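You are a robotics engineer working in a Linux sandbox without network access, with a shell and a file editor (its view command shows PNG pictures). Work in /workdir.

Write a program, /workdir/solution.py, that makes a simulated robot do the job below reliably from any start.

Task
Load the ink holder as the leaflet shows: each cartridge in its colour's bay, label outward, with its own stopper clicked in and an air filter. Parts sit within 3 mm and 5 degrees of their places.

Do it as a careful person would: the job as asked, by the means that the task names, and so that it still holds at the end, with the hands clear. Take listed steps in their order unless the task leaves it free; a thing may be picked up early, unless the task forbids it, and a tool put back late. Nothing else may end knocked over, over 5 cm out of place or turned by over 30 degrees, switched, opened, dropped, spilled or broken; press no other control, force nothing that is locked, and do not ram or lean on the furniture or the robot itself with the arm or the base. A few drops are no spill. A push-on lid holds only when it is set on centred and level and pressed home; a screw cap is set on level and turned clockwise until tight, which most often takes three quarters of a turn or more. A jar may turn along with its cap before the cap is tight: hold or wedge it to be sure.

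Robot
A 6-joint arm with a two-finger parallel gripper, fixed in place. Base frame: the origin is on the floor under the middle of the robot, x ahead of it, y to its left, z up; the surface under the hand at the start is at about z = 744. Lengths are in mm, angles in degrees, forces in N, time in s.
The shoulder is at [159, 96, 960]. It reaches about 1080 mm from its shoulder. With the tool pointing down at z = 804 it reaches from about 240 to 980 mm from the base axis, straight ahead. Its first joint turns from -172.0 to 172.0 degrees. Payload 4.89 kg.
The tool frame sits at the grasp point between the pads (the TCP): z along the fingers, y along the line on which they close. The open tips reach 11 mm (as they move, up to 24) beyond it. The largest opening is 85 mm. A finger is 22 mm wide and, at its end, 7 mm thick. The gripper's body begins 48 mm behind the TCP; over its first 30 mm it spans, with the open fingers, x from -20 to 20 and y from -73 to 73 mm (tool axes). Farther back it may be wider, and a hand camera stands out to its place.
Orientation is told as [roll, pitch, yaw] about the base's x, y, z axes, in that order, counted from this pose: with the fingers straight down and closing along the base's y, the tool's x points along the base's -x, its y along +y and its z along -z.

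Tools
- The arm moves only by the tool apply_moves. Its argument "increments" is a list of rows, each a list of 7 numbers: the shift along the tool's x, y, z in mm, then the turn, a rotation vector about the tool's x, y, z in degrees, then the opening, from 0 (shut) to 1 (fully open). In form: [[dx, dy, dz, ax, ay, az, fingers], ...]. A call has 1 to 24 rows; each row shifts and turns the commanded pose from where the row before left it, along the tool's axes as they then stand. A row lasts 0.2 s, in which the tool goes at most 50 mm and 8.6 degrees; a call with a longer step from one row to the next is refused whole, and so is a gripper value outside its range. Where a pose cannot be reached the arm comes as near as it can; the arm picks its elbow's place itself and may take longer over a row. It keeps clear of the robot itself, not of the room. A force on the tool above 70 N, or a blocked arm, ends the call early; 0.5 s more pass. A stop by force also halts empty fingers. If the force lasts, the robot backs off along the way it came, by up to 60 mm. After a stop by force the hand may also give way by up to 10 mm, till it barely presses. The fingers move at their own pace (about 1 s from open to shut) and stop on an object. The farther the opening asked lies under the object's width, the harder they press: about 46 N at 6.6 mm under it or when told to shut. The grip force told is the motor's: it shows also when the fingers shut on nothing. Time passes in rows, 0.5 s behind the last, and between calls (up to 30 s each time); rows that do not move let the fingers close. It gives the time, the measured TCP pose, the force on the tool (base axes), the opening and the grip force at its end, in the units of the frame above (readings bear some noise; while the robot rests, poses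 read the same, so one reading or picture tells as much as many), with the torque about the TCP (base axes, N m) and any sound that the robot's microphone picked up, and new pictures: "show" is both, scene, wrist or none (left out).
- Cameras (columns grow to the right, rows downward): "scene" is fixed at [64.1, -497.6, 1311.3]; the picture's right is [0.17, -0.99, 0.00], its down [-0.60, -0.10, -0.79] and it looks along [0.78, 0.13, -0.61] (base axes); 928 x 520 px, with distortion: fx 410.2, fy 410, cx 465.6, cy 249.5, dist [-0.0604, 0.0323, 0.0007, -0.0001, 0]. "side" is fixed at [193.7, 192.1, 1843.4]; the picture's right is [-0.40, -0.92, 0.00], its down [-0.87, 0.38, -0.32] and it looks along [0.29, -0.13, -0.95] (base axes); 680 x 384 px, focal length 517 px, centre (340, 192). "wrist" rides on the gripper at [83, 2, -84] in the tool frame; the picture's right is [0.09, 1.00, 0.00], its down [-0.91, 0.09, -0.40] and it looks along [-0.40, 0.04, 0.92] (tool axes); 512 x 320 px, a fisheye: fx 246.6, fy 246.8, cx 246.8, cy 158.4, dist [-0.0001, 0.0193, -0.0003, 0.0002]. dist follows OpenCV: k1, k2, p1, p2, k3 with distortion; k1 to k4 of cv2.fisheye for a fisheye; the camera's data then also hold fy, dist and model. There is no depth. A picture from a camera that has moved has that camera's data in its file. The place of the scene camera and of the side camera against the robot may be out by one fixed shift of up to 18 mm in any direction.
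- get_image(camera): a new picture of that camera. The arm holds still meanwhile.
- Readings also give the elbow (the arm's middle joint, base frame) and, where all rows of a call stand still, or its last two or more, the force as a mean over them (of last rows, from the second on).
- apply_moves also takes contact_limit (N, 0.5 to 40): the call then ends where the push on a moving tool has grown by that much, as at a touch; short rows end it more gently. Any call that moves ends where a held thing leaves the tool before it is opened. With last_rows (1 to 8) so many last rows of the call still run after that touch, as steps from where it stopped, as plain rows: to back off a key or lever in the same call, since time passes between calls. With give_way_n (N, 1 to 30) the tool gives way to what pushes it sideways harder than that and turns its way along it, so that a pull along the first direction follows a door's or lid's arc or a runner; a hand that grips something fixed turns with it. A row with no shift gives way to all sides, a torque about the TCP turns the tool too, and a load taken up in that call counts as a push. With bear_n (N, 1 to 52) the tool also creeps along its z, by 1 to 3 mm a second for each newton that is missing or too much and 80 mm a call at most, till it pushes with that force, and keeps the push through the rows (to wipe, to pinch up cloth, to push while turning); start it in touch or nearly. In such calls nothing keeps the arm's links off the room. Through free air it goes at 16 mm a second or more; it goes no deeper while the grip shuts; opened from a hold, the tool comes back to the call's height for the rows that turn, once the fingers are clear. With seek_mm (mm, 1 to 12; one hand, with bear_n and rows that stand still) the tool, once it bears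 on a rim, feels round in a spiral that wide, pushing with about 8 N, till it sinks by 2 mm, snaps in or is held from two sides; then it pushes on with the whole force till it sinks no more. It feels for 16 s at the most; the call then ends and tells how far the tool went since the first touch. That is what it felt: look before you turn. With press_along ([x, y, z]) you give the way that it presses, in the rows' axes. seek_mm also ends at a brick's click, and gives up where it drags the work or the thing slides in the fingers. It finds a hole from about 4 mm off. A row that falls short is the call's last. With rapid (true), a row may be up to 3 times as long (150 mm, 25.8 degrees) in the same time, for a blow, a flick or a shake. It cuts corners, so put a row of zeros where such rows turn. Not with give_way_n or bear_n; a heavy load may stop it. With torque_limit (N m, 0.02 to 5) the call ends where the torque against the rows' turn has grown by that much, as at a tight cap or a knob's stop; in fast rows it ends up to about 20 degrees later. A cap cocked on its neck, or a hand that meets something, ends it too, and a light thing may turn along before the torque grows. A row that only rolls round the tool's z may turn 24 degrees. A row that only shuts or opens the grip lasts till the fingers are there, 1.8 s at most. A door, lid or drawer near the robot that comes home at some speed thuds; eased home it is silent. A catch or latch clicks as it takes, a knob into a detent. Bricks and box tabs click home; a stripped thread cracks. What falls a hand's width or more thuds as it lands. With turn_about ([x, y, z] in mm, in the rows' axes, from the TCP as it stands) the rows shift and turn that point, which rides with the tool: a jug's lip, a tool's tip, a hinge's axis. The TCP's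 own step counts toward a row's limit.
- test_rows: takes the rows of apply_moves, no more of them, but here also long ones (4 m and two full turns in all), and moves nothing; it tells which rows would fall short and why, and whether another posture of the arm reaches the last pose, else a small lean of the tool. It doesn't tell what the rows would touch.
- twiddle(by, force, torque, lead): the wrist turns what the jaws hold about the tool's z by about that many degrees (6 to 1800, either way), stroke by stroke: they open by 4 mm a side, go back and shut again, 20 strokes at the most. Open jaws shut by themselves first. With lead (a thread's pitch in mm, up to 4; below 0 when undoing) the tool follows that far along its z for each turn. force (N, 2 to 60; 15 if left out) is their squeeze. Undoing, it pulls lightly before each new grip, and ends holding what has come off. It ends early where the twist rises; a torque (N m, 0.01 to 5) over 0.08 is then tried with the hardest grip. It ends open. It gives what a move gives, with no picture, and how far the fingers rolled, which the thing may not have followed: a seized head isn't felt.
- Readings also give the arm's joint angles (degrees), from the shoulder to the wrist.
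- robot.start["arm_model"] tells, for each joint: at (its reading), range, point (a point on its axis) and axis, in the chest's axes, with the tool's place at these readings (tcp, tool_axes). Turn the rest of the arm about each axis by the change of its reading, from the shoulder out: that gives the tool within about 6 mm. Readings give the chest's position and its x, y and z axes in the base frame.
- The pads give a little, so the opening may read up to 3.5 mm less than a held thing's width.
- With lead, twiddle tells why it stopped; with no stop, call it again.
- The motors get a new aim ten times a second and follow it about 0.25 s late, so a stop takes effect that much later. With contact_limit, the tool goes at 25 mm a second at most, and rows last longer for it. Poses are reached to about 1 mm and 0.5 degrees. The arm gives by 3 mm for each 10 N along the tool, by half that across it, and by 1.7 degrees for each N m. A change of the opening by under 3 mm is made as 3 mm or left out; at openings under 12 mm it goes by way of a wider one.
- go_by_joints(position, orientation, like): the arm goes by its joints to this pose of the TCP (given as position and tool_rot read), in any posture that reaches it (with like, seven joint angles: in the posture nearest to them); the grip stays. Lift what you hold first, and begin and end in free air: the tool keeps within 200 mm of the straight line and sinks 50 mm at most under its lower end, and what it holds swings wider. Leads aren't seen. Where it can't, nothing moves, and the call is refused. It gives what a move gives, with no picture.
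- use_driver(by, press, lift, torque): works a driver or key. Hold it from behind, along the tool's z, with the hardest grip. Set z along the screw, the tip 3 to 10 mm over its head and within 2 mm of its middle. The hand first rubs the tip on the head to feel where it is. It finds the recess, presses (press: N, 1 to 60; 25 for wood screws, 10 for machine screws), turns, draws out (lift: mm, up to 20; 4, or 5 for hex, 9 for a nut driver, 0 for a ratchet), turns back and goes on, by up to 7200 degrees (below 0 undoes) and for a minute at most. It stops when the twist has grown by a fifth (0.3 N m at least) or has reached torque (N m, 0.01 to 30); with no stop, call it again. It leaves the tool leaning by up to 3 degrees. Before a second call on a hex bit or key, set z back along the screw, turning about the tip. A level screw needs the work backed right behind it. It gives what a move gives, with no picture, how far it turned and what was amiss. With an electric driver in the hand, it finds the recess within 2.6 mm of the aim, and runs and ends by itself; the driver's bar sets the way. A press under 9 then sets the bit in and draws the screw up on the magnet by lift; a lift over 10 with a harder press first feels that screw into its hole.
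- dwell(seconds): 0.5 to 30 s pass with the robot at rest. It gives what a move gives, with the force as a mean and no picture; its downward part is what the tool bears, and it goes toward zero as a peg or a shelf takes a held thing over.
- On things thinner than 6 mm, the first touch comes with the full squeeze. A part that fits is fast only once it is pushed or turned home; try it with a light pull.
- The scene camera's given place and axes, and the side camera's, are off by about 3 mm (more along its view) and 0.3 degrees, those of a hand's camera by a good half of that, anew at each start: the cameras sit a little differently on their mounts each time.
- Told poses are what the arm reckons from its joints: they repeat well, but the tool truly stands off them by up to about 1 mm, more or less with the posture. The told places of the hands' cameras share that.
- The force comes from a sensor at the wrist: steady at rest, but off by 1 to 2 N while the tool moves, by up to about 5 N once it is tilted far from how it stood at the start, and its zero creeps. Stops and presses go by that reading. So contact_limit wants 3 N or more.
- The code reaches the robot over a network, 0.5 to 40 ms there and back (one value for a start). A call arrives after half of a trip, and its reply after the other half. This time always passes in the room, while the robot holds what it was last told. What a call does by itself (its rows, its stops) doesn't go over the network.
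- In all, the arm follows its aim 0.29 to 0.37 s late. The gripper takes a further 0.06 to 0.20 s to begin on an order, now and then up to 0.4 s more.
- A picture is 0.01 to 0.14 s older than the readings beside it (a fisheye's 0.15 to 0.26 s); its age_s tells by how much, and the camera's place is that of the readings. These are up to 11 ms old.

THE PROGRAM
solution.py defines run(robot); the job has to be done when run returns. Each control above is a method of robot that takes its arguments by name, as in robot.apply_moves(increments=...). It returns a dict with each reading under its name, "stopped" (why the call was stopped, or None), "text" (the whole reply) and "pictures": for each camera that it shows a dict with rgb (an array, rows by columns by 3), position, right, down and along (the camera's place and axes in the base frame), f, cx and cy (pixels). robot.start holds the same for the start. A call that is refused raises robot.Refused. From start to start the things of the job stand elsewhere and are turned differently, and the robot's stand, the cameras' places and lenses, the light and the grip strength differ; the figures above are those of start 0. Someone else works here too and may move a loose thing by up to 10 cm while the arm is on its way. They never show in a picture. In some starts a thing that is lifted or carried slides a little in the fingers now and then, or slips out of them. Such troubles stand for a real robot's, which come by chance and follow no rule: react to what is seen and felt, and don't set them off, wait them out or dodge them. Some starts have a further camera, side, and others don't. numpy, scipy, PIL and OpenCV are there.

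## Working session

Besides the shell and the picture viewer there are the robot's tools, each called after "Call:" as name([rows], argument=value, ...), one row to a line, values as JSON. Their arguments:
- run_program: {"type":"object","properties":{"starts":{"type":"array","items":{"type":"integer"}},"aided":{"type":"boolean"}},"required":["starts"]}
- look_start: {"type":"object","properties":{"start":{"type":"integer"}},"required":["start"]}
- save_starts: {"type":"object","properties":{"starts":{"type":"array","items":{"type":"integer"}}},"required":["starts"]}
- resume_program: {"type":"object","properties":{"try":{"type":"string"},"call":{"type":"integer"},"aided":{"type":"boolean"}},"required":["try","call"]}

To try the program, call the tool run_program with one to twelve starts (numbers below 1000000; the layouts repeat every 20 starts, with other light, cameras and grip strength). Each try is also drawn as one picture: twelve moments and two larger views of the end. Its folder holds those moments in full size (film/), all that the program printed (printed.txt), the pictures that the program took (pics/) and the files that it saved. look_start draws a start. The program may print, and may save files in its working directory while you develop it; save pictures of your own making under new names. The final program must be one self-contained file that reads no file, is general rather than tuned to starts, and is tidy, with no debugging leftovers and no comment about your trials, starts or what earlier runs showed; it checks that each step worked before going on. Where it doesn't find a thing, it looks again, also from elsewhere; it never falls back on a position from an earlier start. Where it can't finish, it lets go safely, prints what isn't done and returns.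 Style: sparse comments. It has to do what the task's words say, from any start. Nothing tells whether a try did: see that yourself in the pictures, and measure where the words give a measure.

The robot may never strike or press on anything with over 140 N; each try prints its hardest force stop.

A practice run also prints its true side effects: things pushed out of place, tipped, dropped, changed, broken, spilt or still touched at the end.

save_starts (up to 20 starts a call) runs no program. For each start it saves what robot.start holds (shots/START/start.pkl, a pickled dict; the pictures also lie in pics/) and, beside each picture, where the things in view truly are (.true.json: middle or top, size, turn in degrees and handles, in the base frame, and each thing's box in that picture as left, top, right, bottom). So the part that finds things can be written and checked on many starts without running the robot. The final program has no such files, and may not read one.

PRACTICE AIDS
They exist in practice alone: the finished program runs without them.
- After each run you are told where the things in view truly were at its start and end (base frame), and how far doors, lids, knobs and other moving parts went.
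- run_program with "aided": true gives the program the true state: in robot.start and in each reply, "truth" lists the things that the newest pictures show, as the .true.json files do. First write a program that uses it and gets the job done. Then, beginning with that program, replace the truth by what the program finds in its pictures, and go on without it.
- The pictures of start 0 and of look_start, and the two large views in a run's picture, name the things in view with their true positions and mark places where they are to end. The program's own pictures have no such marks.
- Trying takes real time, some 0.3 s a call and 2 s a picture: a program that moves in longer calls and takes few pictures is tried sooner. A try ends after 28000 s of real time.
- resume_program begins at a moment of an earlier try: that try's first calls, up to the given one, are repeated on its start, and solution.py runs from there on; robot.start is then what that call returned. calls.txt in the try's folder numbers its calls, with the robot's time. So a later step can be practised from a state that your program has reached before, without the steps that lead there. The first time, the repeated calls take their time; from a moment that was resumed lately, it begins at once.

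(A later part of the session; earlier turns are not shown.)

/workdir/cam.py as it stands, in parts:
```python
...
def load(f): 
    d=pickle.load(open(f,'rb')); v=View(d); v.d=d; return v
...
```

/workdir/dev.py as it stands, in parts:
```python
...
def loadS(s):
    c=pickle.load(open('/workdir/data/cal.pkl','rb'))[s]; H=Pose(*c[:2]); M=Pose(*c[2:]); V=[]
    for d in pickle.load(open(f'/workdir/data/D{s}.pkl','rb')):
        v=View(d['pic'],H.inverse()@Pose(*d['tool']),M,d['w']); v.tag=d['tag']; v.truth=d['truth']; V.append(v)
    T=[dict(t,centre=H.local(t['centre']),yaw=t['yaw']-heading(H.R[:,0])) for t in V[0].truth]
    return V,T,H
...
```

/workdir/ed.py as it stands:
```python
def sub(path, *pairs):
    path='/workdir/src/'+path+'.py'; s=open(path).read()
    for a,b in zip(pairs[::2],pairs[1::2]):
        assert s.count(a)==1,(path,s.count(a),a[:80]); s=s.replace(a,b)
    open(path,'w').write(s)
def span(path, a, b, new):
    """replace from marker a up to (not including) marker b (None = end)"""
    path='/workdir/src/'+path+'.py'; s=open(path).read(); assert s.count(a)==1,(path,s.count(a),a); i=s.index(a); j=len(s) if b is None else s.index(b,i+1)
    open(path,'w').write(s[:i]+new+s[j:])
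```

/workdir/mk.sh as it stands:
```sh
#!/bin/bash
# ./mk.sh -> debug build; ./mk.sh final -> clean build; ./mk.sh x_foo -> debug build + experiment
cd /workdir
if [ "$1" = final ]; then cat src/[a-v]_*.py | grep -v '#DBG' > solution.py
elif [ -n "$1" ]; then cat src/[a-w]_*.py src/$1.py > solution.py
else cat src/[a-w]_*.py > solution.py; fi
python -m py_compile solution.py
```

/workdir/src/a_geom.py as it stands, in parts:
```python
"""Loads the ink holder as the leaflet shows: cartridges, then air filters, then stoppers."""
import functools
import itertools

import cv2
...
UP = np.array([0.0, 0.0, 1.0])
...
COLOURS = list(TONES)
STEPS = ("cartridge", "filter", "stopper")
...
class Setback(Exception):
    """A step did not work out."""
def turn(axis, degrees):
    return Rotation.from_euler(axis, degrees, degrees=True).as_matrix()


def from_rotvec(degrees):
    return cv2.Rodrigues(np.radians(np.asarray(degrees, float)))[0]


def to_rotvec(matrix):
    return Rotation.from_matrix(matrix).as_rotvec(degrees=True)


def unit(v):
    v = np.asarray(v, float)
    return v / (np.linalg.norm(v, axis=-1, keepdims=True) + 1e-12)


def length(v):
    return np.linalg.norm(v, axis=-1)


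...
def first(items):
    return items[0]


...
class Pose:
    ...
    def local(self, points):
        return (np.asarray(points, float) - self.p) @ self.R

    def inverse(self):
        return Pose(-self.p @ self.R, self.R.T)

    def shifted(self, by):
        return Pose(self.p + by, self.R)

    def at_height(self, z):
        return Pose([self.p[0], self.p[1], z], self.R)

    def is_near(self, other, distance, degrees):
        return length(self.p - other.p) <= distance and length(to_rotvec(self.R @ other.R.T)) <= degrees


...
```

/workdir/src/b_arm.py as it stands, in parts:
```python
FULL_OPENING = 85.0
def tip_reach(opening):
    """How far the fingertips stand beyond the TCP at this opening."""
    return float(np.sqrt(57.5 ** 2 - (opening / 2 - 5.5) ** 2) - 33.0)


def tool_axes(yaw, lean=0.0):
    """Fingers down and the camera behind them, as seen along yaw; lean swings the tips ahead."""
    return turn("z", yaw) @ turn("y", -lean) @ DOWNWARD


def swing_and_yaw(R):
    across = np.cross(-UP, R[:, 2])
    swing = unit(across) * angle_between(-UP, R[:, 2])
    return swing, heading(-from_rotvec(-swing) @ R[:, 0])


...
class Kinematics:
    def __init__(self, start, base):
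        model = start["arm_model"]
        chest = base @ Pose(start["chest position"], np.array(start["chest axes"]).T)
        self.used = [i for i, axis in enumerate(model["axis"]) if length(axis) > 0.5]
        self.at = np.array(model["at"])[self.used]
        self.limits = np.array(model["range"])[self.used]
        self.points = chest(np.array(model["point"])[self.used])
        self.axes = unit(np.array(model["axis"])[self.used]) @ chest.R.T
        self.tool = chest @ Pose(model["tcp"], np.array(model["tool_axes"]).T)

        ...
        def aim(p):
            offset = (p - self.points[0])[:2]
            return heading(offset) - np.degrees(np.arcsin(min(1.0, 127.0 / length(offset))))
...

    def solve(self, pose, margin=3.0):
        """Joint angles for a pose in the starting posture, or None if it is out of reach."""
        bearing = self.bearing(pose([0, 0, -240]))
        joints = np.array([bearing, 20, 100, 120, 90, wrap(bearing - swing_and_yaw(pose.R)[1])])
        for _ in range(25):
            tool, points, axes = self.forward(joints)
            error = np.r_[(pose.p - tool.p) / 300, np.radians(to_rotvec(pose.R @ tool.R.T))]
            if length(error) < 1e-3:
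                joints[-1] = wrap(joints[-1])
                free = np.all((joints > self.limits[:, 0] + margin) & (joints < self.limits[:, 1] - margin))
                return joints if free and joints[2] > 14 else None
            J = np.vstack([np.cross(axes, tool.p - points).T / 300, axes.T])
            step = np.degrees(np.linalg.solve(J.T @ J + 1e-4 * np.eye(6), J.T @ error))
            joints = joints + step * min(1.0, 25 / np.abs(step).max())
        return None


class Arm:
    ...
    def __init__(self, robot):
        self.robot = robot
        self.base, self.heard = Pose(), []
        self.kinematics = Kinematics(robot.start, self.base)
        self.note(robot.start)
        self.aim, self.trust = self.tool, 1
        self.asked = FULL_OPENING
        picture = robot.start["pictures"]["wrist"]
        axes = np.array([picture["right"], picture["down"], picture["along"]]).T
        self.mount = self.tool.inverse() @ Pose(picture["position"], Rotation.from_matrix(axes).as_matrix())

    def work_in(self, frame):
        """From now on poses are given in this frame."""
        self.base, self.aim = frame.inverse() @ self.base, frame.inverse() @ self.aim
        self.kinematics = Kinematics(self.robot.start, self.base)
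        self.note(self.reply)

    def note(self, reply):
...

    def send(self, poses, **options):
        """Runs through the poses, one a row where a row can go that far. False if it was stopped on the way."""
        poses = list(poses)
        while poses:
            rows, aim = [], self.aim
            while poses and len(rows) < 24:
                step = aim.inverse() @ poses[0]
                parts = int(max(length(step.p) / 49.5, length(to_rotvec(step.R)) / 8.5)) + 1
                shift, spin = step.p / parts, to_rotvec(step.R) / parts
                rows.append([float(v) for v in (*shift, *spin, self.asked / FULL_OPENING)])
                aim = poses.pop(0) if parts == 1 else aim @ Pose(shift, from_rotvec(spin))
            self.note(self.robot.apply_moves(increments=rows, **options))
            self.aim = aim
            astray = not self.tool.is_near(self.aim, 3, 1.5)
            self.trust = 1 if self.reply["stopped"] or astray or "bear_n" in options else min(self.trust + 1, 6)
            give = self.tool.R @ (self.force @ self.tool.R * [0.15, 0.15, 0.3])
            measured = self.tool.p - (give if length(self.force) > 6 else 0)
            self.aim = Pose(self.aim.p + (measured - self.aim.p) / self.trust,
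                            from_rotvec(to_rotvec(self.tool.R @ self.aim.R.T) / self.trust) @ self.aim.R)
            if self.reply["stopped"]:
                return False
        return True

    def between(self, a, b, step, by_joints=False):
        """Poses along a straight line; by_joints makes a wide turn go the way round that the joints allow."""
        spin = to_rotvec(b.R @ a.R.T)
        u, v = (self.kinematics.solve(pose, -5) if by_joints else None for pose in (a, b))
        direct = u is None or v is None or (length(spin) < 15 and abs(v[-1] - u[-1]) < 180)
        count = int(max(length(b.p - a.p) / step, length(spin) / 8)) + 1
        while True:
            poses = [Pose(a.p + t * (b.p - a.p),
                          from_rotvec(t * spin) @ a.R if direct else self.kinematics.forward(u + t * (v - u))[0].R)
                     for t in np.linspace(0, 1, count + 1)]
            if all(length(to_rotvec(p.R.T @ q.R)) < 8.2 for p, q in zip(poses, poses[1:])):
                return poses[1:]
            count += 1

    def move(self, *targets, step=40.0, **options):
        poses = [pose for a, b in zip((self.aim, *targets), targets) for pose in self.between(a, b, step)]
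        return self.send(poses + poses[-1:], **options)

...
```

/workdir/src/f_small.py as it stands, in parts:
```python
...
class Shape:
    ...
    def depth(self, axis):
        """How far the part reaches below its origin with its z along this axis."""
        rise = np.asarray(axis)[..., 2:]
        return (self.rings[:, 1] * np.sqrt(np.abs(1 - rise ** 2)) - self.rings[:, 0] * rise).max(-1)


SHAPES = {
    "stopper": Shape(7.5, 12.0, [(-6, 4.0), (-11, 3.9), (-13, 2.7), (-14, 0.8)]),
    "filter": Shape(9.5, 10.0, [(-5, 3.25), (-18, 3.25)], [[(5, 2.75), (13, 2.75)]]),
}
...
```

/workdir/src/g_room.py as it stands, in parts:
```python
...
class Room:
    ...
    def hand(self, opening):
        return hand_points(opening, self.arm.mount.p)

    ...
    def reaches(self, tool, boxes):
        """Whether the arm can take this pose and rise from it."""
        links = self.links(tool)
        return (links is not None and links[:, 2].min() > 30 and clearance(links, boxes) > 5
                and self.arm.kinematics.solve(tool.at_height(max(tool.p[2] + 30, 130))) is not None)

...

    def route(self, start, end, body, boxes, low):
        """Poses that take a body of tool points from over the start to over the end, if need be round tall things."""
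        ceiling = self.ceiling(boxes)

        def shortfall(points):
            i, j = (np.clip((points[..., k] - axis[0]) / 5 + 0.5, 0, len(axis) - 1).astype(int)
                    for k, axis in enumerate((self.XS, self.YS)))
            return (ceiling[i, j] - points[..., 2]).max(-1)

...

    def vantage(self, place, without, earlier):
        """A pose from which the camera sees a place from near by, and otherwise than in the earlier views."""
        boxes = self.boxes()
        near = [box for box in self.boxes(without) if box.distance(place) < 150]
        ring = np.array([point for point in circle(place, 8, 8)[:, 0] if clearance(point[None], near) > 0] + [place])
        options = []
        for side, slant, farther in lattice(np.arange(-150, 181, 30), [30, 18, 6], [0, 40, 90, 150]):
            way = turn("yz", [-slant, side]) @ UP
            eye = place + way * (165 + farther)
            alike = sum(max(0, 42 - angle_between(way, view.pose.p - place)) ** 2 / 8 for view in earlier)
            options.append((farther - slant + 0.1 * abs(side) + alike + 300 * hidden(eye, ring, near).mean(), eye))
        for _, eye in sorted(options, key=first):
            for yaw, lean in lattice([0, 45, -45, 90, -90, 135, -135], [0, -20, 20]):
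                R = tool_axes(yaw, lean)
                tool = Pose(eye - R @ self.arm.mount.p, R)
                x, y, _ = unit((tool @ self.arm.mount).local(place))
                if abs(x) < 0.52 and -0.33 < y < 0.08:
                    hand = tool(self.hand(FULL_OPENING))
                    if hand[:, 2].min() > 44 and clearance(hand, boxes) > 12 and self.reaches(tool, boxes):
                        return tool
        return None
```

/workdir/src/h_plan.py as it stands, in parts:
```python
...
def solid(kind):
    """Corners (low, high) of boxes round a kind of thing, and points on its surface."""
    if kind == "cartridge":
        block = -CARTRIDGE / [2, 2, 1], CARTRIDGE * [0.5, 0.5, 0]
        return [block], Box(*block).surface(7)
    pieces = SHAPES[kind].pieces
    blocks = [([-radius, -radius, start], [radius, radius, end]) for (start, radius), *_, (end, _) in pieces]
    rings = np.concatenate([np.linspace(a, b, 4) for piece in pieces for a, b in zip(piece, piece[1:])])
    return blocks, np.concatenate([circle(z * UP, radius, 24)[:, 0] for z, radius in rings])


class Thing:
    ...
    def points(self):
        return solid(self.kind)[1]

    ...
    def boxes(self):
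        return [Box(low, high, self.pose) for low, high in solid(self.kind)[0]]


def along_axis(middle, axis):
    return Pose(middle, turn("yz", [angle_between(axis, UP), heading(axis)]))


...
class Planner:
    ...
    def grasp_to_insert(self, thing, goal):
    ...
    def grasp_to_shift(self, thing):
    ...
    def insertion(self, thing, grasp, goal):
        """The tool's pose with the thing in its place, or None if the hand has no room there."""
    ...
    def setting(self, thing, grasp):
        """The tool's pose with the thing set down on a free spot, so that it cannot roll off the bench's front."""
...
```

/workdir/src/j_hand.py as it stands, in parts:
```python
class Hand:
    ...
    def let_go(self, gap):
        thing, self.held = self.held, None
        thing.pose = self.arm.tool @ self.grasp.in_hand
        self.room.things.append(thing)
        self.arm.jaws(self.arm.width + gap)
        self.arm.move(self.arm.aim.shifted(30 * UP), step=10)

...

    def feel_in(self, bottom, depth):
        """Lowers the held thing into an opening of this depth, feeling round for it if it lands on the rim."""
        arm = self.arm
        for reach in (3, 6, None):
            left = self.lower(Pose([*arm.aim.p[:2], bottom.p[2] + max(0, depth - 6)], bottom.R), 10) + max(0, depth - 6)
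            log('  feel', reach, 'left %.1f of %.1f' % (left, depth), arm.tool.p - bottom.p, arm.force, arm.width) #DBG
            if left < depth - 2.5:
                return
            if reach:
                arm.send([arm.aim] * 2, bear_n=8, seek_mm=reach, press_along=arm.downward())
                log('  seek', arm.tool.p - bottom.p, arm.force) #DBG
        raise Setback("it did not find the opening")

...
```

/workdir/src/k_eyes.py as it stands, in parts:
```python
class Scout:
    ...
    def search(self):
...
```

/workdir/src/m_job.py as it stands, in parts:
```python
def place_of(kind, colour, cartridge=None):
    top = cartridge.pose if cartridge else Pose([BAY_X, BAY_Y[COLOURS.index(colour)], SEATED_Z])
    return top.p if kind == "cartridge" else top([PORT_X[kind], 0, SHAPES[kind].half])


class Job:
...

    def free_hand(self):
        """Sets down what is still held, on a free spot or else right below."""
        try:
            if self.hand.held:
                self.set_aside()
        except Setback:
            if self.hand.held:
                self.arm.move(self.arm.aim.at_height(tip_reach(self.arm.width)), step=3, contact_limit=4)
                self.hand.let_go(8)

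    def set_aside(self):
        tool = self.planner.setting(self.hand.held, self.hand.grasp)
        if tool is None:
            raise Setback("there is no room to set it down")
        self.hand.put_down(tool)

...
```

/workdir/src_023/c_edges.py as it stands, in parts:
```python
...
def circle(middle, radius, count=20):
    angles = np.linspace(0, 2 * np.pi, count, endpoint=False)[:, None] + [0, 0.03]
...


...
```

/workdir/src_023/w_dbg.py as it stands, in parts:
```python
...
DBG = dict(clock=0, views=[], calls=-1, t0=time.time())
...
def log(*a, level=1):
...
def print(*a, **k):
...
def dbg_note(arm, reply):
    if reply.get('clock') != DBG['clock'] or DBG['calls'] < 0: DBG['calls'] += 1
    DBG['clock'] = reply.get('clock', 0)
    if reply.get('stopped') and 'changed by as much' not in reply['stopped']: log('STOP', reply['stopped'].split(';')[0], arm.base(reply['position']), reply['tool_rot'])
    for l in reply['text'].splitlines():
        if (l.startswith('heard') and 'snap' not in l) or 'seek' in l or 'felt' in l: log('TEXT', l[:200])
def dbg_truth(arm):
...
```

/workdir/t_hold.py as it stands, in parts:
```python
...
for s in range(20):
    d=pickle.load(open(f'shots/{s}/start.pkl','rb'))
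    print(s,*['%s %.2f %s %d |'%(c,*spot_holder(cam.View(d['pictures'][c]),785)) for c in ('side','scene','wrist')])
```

View /workdir/v/a.png

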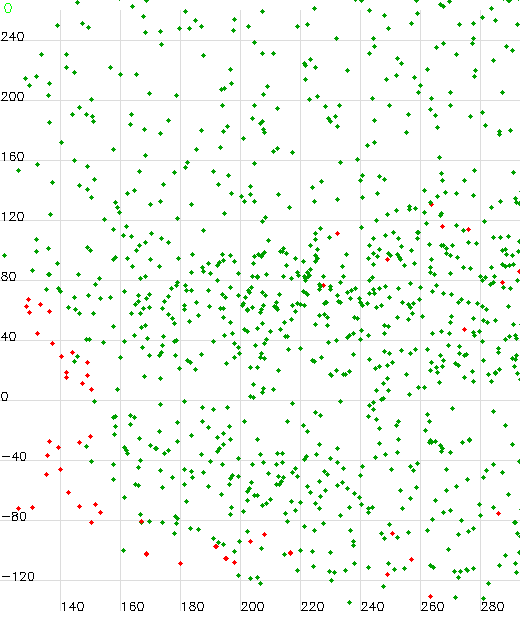

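```bash
cd /workdir && python - <<'EOF'
from ed import *
sub('a_geom','import functools\nimport itertools\n','import contextlib\nimport functools\nimport itertools\nimport re\n')
sub('b_arm','''        chest = base @ Pose(''','''        self.chest = chest = base @ Pose(''',
'''    def solve(self, pose, margin=3.0):
        """Joint angles for a pose in the starting posture, or None if it is out of reach."""
''','''    def within_limits(self, joints, margin):
        low, high = self.limits.T
        return np.all((joints > low + margin) & (joints < high - margin)) and joints[2] > 14

    def meets_body(self, joints, forearm):
        """Whether the forearm's end comes too near the robot's base or its stand, or the hand too near the forearm."""
        x, y, z = self.chest.local(forearm)
        at_base = length((forearm - self.points[0])[:2]) < 160 and z < 90
        return at_base or (x < 250 and abs(y) < 275 and z < -75) or abs(joints[4]) > 142

    def solve(self, pose, strict=True):
        """Joint angles for a pose in the starting posture, or None if it is out of reach."""
''',
'''                free = np.all((joints > self.limits[:, 0] + margin) & (joints < self.limits[:, 1] - margin))
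                return joints if free and joints[2] > 14 else None
''','''                if strict and self.meets_body(joints, points[3]):
                    return None
                return joints if self.within_limits(joints, 3 if strict else -5) else None
''','solve(pose, -5)','solve(pose, strict=False)',
'self.base, self.heard = Pose(), []','self.base, self.heard, self.unreached = Pose(), [], []')
span('b_arm','    def send(','    def between','''    def send(self, poses, **options):
        """Runs through the poses, one a row where a row can go that far. False if it was stopped on the way."""
        poses, goal = list(poses), poses[-1]
        while poses:
            rows, aims = [], [self.aim]
            while poses and len(rows) < 24:
                step = aims[-1].inverse() @ poses[0]
                parts = int(max(length(step.p) / 49.5, length(to_rotvec(step.R)) / 8.5)) + 1
                shift, spin = step.p / parts, to_rotvec(step.R) / parts
                rows.append([float(v) for v in (*shift, *spin, self.asked / FULL_OPENING)])
                aims.append(poses.pop(0) if parts == 1 else aims[-1] @ Pose(shift, from_rotvec(spin)))
            self.note(self.robot.apply_moves(increments=rows, **options))
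            short = re.search(r"out of reach.*?row (\\d+)", self.reply["text"])
            last = min(int(short.group(1)), len(rows)) if short else len(rows)
            poses = aims[last + 1:] + poses
            self.reckon(aims[last], anew=self.reply["stopped"] or short or "bear_n" in options)
            if self.reply["stopped"]:
                return False
            if short and not self.aim.is_near(aims[last], 8 if poses else 3, 3):
                self.unreached.append(goal)
                raise Setback("the arm cannot get there")
        return True

    def reckon(self, told, anew):
        """Blends the pose that was told with the one that is read, allowing for how the arm gives under a force."""
        self.trust = min(self.trust + 1, 6) if self.tool.is_near(told, 3, 1.5) and not anew else 1
        give = self.tool.R @ (self.force @ self.tool.R * [0.15, 0.15, 0.3])
        measured = self.tool.p - (give if length(self.force) > 6 else 0)
        self.aim = Pose(told.p + (measured - told.p) / self.trust,
                        from_rotvec(to_rotvec(self.tool.R @ told.R.T) / self.trust) @ told.R)

''')
sub('g_room','''        links = self.links(tool)
        return (links''','''        if any(tool.is_near(pose.at_height(tool.p[2]), 12, 8) for pose in self.arm.unreached):
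            return False
        links = self.links(tool)
        return (links''')
span('g_room','    def route(','    def vantage','''    def shortfall(self, points, ceiling):
        i, j = (np.clip((points[..., k] - axis[0]) / 5 + 0.5, 0, len(axis) - 1).astype(int)
                for k, axis in enumerate((self.XS, self.YS)))
        return (ceiling[i, j] - points[..., 2]).max(-1)

    def ways(self, start, end, body, ceiling, low):
        """Lists of poses that keep a body of tool points over the ceiling, each with a cost; the straight one first."""
        turns = np.array([pose.R for pose in [start, *self.arm.between(start, end, 15, by_joints=True)]])
        bodies = body[np.unique(np.round(body / [8, 8, 2]), axis=0, return_index=True)[1]] @ turns.swapaxes(1, 2)
        detours = np.r_[np.zeros((1, 2)), circle(0, 90, 8)[:, 0, :2]]
        for out, back in itertools.product(detours, detours):
            corners = np.array([start.p[:2], start.p[:2] + out, end.p[:2] + back, end.p[:2]])
            run = np.r_[0, np.cumsum(length(np.diff(corners, axis=0)) + 1e-6)]
            shares = np.linspace(0, 1, max(len(turns), int(run[-1] / 15) + 2))
            places = np.stack([*(np.interp(shares * run[-1], run, column) for column in corners.T), 0 * shares], 1)
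            stage = np.round(shares * (len(turns) - 1)).astype(int)
            lowest = 0 if low else np.interp(shares, [0, 1], [start.p[2], end.p[2]])
            places[:, 2] = heights = np.maximum(self.shortfall(bodies[stage] + places[:, None], ceiling), lowest)
            cost = heights.max() + run[-1] * (0.15 + 0.01 * low * (heights.mean() - heights.min()))
            yield cost, [Pose(*pose) for pose in zip(places, turns[stage])]

    def hoisted(self, poses):
        """The poses, each raised till the arm can take it, or None where that does not help."""
        raised = []
        for pose in poses:
            higher = (pose.at_height(z) for z in np.arange(pose.p[2], min(pose.p[2] + 200, 450), 12))
            raised.append(next((one for one in higher if self.arm.kinematics.solve(one) is not None), None))
            if raised[-1] is None:
                return None
        return raised

    def route(self, start, end, body, boxes, low):
        """Poses that take a body of tool points from over the start to over the end, if need be round tall things."""
        ceiling = self.ceiling(boxes)
        poses = None if low else self.hoisted(next(self.ways(start, end, body, ceiling, low))[1])
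        if poses is None:
            ways = [way for _, way in sorted(self.ways(start, end, body, ceiling, low), key=first)]
            poses = next(filter(None, map(self.hoisted, ways)), ways[0])
            if poses is ways[0]: log('NO WAY', start.p, end.p) #DBG
        heights = np.array([pose.p[2] for pose in poses])
        for k, pose in enumerate(poses):
            links = self.links(pose) if pose.R[2, 2] > -0.9 else None
            heights[k] += 0 if links is None else np.clip(self.shortfall(links, ceiling), 0, 150)
        heights[0], heights[-1] = max(heights[0], start.p[2]), max(heights[-1], end.p[2])
        apart = np.abs(np.arange(len(poses))[:, None] - np.arange(len(poses)))
        heights = (heights - 18 * np.maximum(apart - 1, 0)).max(1)
        return [pose.at_height(z) for pose, z in zip(poses, heights)]

''')
span('m_job','    def free_hand','    def set_aside','''    def free_hand(self):
        """Sets down what is still held, on a free spot or else right below."""
        for way in (self.set_aside, self.set_aside, self.hand.put_down_here):
            if self.hand.held:
                with contextlib.suppress(Setback):
                    way()

''')
sub('j_hand','''    def feel_in(''','''    def put_down_here(self):
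        try:
            self.arm.move(self.arm.aim.at_height(tip_reach(self.arm.width)), step=3, contact_limit=4)
        finally:
            self.let_go(8)

    def feel_in(''')
sub('w_dbg',"or 'seek' in l or","or 'seek' in l or 'out of reach' in l or")
EOF
./mk.sh final; python lint.py; ./mk.sh
cat > t9.py <<'EOF'
# dry run of the whole job's planning with a perfect robot: reports hoists, missing ways and joint jumps
from dev import *
np.set_printoptions(precision=0)
class FakeRobot: pass
for s in map(int,sys.argv[1:]):
    r=FakeRobot(); r.start=pickle.load(open(f'shots/{s}/start.pkl','rb')); job=Job(r); P,room,arm=job.planner,job.room,job.arm
    V,T,H=loadS(s); arm.work_in(H); S=[v for v in V if v.tag=='survey']; arm.mount=Pose(*pickle.load(open('data/cal.pkl','rb'))[s][2:])
    def sv(): job.scout.surveys+=1; return S
    job.scout.survey=sv; job.scout.search(); t0=time.time(); out=[]; rng=np.random.default_rng(s); ROUTES=[]
    for kind in STEPS:
      for k,t in enumerate(sorted([t for t in room.things if t.kind==kind],key=lambda t:COLOURS.index(t.colour) if t.colour else 0)):
        goal=place_of(kind,t.colour or COLOURS[k%6])
        if kind=='filter' and rng.random()<.5 and t.pose.p[2]<20: t.pose=along_axis(np.r_[t.pose.p[:2],9.5],turn('yz',[90,rng.uniform(0,360)])@UP)
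        for step in range(4):
            g=P.grasp_to_insert(t,goal); ins=bool(g); g=g or P.grasp_to_shift(t)
            if not g: out.append('X'); break
            e=P.insertion(t,g,goal) if ins else P.setting(t,g)
            v=room.vantage(t.pose.p,t,[])
            for a,b,body,low in ((v,g.tool.shifted(25*UP),room.hand(30),False),(g.tool,e.shifted(14*UP),np.r_[room.hand(g.width),g.in_hand(t.points)],True),(e.shifted(30*UP),Pose(goal+40*UP,tool_axes(0)) if ins else v,room.hand(22),False)):
                R=room.route(a,b,body,room.boxes(t),low); J=[arm.kinematics.solve(p) for p in R]; ROUTES.append([(p.p,p.R) for p in [H@q for q in (a,*R,b)]])
                bad=sum(j is None for j in J); J=np.array([j for j in J if j is not None]); jump=abs(np.diff(J,axis=0)).max(0) if len(J)>1 else np.zeros(6)
                if bad or jump.max()>35: print(s,kind,t.colour,'low' if low else 'free',a.p,b.p,'bad',bad,'jump',jump)
                if low and kind!='cartridge' and max(p.p[2] for p in R)>200: out.append('z%d'%max(p.p[2] for p in R))
            t.pose=e@g.in_hand
            if ins:
                if kind=='stopper': out.append('%d'%swing_and_yaw(e.R)[1])
                break
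            ax=t.pose.R[:,2]; ax=unit(ax*[1,1,0]) if 60<t.tilt<110 else ax
            if kind!='cartridge': t.pose=along_axis(np.r_[t.pose.p[:2],SHAPES[kind].depth(ax)],ax)
        else: out.append('LOOP')
        t.pose=Pose(goal)
    print(s,H.p,' '.join(out),'%.0fs'%(time.time()-t0)); pickle.dump(ROUTES,open(f'data/R{s}.pkl','wb'))
EOF
export OMP_NUM_THREADS=1; (timeout 570 python t9.py 0 1 2 3 4 5 6 7 8 9 2>&1 | cat > /tmp/a.txt &  timeout 570 python t9.py 17 10 11 12 13 14 15 16 18 19 2>&1 | cat > /tmp/b.txt; wait); cat /tmp/a.txt /tmp/b.txt | grep -avE "^   0 (board|fits|search)" | cut -c1-150
```

```text
unused global []
0 [562. -91. 744.] X z258 z269 145 145 -145 -145 -145 -145 36s
1 [733. 180. 740.] -145 X -145 145 145 145 25s
   0 fallen? [-150.  412.   14.] 0.61 [-144.  423.   98.] [-0. -0.  1.] [-0.  0.  1.]
   0 fallen? [-20. 110.  14.] 0.31 [-40. 100. 110.] [-0. -0.  1.] [-0.  0.  0.]
   0 fallen? [-154.  408.   28.] 0.67 [-144.  423.   98.] [-0. -0.  1.] [-0.  0.  1.]
   0 fallen? [172. 148.  28.] 0.29 [139. 133. 118.] [-0. -0.  1.] [-0.  0. -0.]
2 [617. -26. 739.] z245 z244 -145 0 145 180 -145 -145 15s
3 [616. -28. 734.] z218 0 0 180 -145 X 0 28s
4 [691. -91. 745.] 0 145 0 180 0 180 21s
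5 [659.  15. 740.] -145 0 145 145 180 180 27s
6 [614. 122. 741.] -145 0 145 145 145 0 23s
7 [684. -11. 742.] 0 145 145 180 0 180 24s
8 [ 663. -172.  740.] 180 180 180 180 180 0 17s
9 [741.  14. 731.] 145 0 145 -145 180 180 30s
   0 fallen? [78. 10. 14.] 0.33 [83. 23. 97.] [-0.  1.  1.] [ 0. -0. -0.]
   0 fallen? [-42.  24.  28.] 0.24 [-17.  18.  13.] [ 0. -0. -1.] None
   0 fallen? [208.  98.  28.] 0.31 [219. 143.  38.] [-0.  1.  0.] None
17 [570.  56. 735.] z289 -145 160 0 145 145 -145 24s
10 [648. 105. 736.] 0 -145 145 145 145 180 27s
   0 fallen? [ 10. 128.  14.] 0.24 [-47. 114.  20.] [-1.  0. -0.] None
   0 fallen? [  10. -120.   14.] 0.28 [  48. -117.   29.] [1. 0. 0.] None
   0 fallen? [-20. 108.  14.] 0.34 [-31.  98.   0.] [ 0.  0. -1.] None
   0 fallen? [-6. 80. 28.] 0.29 [ 6. 37. 31.] [ 0. -1. -0.] None
   0 fallen? [  6. -20.  28.] 0.30 [  6. -57.  31.] [-0. -1. -0.] None
   0 fallen? [ -2. -46.  28.] 0.27 [ 8.  9. 24.] [ 0.  1. -0.] None
11 [ 713. -135.  731.] 145 X -160 145 0 0 38s
12 [733.  49. 750.] -145 -145 X 145 0 -145 23s
13 [745.  84. 732.] X -145 145 145 145 145 -145 25s
14 [ 752. -108.  735.] 145 145 -145 180 0 0 17s
15 [719. -40. 730.] 145 145 145 0 180 19s
16 [618. -20. 734.] 0 0 145 145 180 -145 19s
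18 [716. -84. 749.] 145 0 -145 180 180 180 17s
19 [654.  16. 742.] -145 -145 145 145 145 180 30s
```

```bash
cd /workdir && ls && cat mk.sh && wc -l src/*.py && ./mk.sh && python -c "import ast;ast.parse(open('solution.py').read());print('ok')" && cat lg.sh sl.sh
```

```text
__pycache__
base.py
cam.py
data
dev.py
ed.py
emb.py
lg.sh
lint.py
m1.py
m2.py
m3.py
mk.sh
mont.py
pics
runs
shots
show.py
sl.sh
solution.py
src
src_021
src_023
start0
survey.py
t1.py
t2.py
t3.py
t4.py
t5.py
t6.py
t7.py
t8.py
t9.py
t_cal.py
t_cal2.py
t_dist.py
t_hold.py
t_mos.py
v
#!/bin/bash
# ./mk.sh -> debug build; ./mk.sh final -> clean build; ./mk.sh x_foo -> debug build + experiment
cd /workdir
if [ "$1" = final ]; then cat src/[a-v]_*.py | grep -v '#DBG' > solution.py
elif [ -n "$1" ]; then cat src/[a-w]_*.py src/$1.py > solution.py
else cat src/[a-w]_*.py > solution.py; fi
python -m py_compile solution.py
   170 src/a_geom.py
   185 src/b_arm.py
    61 src/c_edges.py
    66 src/d_holder.py
   148 src/e_cartridge.py
   185 src/f_small.py
   211 src/g_room.py
    76 src/g_tumbled.py
   271 src/h_plan.py
   191 src/j_hand.py
   206 src/k_eyes.py
   208 src/m_job.py
    38 src/w_dbg.py
    23 src/x_chaos.py
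    28 src/x_close.py
    39 src/x_collect.py
    67 src/x_exp.py
    34 src/x_reach.py
    18 src/x_run.py
  2225 total
ok
#!/bin/bash
# condensed log: ./lg.sh RUN [pattern]
for d in /workdir/runs/$1_start*; do echo "== $(basename $d)"; grep -E "${2:-Setback|Gave|STOP|TEXT|inspect False|END|Not done|Traceback|Error|drag|met }" $d/log.txt | cut -c1-${3:-170}; done
#!/bin/bash
# slice of a log: ./sl.sh RUN START T0 T1 [pattern] [width]
f=/workdir/runs/$1_start$2/log.txt; [ -f $f ] || f=/workdir/runs/$1_start$2/printed.txt
grep -v '^   \.' $f | awk -v a=$3 -v b=$4 '{if ($1+0>0) t=$1+0; if (t>a && t<b) print}' | grep -E "${5:-.}" | cut -c1-${6:-170}
```

```bash
cd /workdir && cat src/m_job.py
```

```text
def place_of(kind, colour, cartridge=None):
    top = cartridge.pose if cartridge else Pose([BAY_X, BAY_Y[COLOURS.index(colour)], SEATED_Z])
    return top.p if kind == "cartridge" else top([PORT_X[kind], 0, SHAPES[kind].half])


class Job:
    def __init__(self, robot):
        self.arm = Arm(robot)
        self.room = Room(self.arm)
        self.planner = Planner(self.room)
        self.hand = Hand(self.arm, self.room)
        self.scout = Scout(self.hand)
        self.fitted = {kind: {} for kind in STEPS}

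    def lacking(self, kind):
        return [colour for colour in COLOURS if colour not in self.fitted[kind]]

    def work(self):
        self.scout.find_holder()
        self.attempt(self.scout.search)
        for part in [thing for thing in self.room.things if thing.kind != "cartridge"]:
            self.attempt(self.fetch_out, part)
        self.attempt(self.clear_bays)
        for kind in (*STEPS, "filter"):
            self.fit_all(kind)
            if self.lacking("cartridge"):
                return

    def attempt(self, step, *arguments):
        try:
            step(*arguments)
            return True
        except Setback as setback:
            print(f"Setback: {setback}.")
            self.free_hand()
            return False

    def free_hand(self):
        """Sets down what is still held, on a free spot or else right below."""
        for way in (self.set_aside, self.set_aside, self.hand.put_down_here):
            if self.hand.held:
                with contextlib.suppress(Setback):
                    way()

    def set_aside(self):
        tool = self.planner.setting(self.hand.held, self.hand.grasp)
        if tool is None:
            raise Setback("there is no room to set it down")
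        self.hand.put_down(tool)

    def clear_bays(self):
        for y in self.scout.odd_bays():
            self.attempt(self.clear_bay, y)

    def clear_bay(self, y):
        while self.hand.fish(y):
            tool = self.arm.tool
            stray = Thing("filter", along_axis(tool([0, 0, tip_reach(self.arm.width) - 8]), tool.R[:, 0]))
            self.hand.held, self.hand.grasp = stray, Grasp(stray, tool.R, stray.pose.p, 0, 8, False)
            self.set_aside()
            self.scout.inspect(stray)

    def hemmed_in(self, part):
        """Whether the hand cannot take a part straight to its port once the steps before it are done."""
        earlier = [Thing(kind, Pose(place_of(kind, colour)))
                   for kind in STEPS[:STEPS.index(part.kind)] for colour in COLOURS]
        self.room.things += earlier
        grasp = self.planner.grasp_to_insert(part, place_of(part.kind, part.colour or COLOURS[2]))
        del self.room.things[-len(earlier):]
        return grasp is None

    def fetch_out(self, part):
        if self.hemmed_in(part) and self.scout.inspect(part) and self.hemmed_in(part):
            self.shift(part)

    def next_thing(self, kind):
        """The loose thing whose turn it is; cartridges go in the leaflet's order."""
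        wanted = {"cartridge": self.lacking(kind)[:1], "filter": [None], "stopper": self.lacking(kind)}[kind]
        loose = [thing for thing in self.room.things
                 if thing.kind == kind and not thing.done and thing.colour in wanted and thing.tries < 4]
        return min(loose, default=None, key=lambda thing: (
            thing.tries // 3, wanted.index(thing.colour), length(thing.pose.p - self.arm.tool.p)))

    def fit_all(self, kind):
        searches = 0
        while self.lacking(kind):
            thing, lacking = self.next_thing(kind), len(self.lacking(kind))
            if thing:
                self.attempt(self.advance, thing)
                searches *= len(self.lacking(kind)) == lacking
            elif searches < 5:
                searches += 1
                self.attempt(self.scout.search)
            else:
                return

    def advance(self, thing):
        """Puts a thing in its place, or else where it can be gripped better."""
        kind = thing.kind
        thing.tries += 1
        there = self.scout.inspect(thing)
        colour = self.lacking(kind)[0] if kind == "filter" else thing.colour
        if not there or thing.kind != kind or colour is None:
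            return
        goal = place_of(kind, colour, self.fitted["cartridge"].get(colour))
        if not thing.sits_at(goal):
            grasp = self.planner.grasp_to_insert(thing, goal)
            if grasp is None:
                return self.shift(thing)
            self.take(thing, grasp)
            (self.seat if kind == "cartridge" else self.plug)(thing, goal)
        if kind != "cartridge":
            self.press_home(thing, goal)
        thing.done, self.fitted[kind][colour] = True, thing
        log('DONE', kind, colour) #DBG

    def take(self, thing, grasp):
        try:
            self.hand.take(thing, grasp)
        except Setback:
            self.planner.failed.append(grasp.tool)
            raise

    def shift(self, thing):
        grasp = self.planner.grasp_to_shift(thing)
        if grasp:
            self.take(thing, grasp)
            self.set_aside()
        else:
            tool, way = self.planner.dragging(thing)
            self.hand.drag(tool, way)
            thing.pose = thing.pose.shifted(way)

    def bring(self, thing, goal, depth):
        """Carries the held thing to just above its opening. Gives the tool's pose with the thing in place."""
        def insertion():
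            tool = self.planner.insertion(thing, self.hand.grasp, goal)
            if tool is None:
                raise Setback("it lies badly in the fingers")
            return tool
        self.hand.go_over(insertion().shifted((depth + 6) * UP))
        self.scout.check_grip()
        tool = insertion()
        self.hand.lower(tool.shifted((depth + 4) * UP), 0)
        return tool

    def seat(self, cartridge, goal):
        depth = HOLDER[2] - BAY_FLOOR
        tool = self.bring(cartridge, goal, depth)
        self.hand.feel_in(tool, depth)
        left = self.hand.lower(self.arm.aim.at_height(tool.p[2] - 3), limit=10) - 3
        log('  seat left %.1f' % left, self.arm.force) #DBG
        if left > 11:
            self.set_aside()
            self.clear_bay(goal[1])
            raise Setback("the cartridge did not reach its bay's floor")
        self.hand.let_go(6)
        cartridge.pose = Pose(goal)
        if not self.scout.inspect(cartridge, 1) or not cartridge.sits_at(goal):
            raise Setback("the cartridge does not sit right")

    def plug(self, part, goal):
        arm, hand, shape = self.arm, self.hand, SHAPES[part.kind]
        tool = self.bring(part, goal, shape.stem)
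        entry = min(hand.grasp.overhang(part, tool.R), shape.stem)
        arm.heard.clear()
        bottom = tool.shifted((shape.stem - entry) * UP)
        hand.feel_in(bottom, entry)
        hand.lower(arm.aim.at_height(bottom.p[2] - 3), 15, limit=12 if part.kind == "filter" else 4)
        log('  plug left %.1f' % (arm.tool.p[2] - bottom.p[2]), arm.force, swing_and_yaw(tool.R)[1]) #DBG
        hand.let_go(7)
        part.pose = Pose(goal)

    def press_home(self, part, goal):
        arm, hand = self.arm, self.hand
        top = Pose(goal + (SHAPES[part.kind].top + tip_reach(0)) * UP, tool_axes(0))
        hand.go_over(top)
        arm.jaws(0)
        left = hand.lower(top.shifted(-2 * UP), 10) - 2
        if part.kind == "stopper":
            pressed = left < 4 and hand.push(60, 4, lambda: any("snap" in line for line in arm.heard))
        else:
            pressed = left < 11 and hand.push(40, max(left, 0) + 4)
        height = arm.tool.p[2] - top.p[2]
        log('  press touch %.1f end %.1f' % (left, height), arm.force, arm.heard) #DBG
        arm.move(arm.aim.shifted(40 * UP), step=15)
        if not (pressed and -3.5 < height < 2):
            raise Setback(f"the {part.kind} did not go home")

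    def withdraw(self):
        self.free_hand()
        self.arm.move(self.arm.aim.shifted(60 * UP))
        if self.scout.surveys:
            self.hand.go_over(self.room.within_reach(Pose([-150, -100, 320], tool_axes(0))))


def run(robot):
    job = Job(robot)
    for step in (job.work, job.withdraw):
        try:
            step()
        except (Setback, robot.Refused) as trouble:
            print(f"Gave up: {trouble}.")
    dbg_end(job) #DBG
    undone = [f"{kind} for {', '.join(job.lacking(kind))}" for kind in STEPS if job.lacking(kind)]
    print(f"Not done: {'; '.join(undone)}." if undone else "The holder is loaded.")
```

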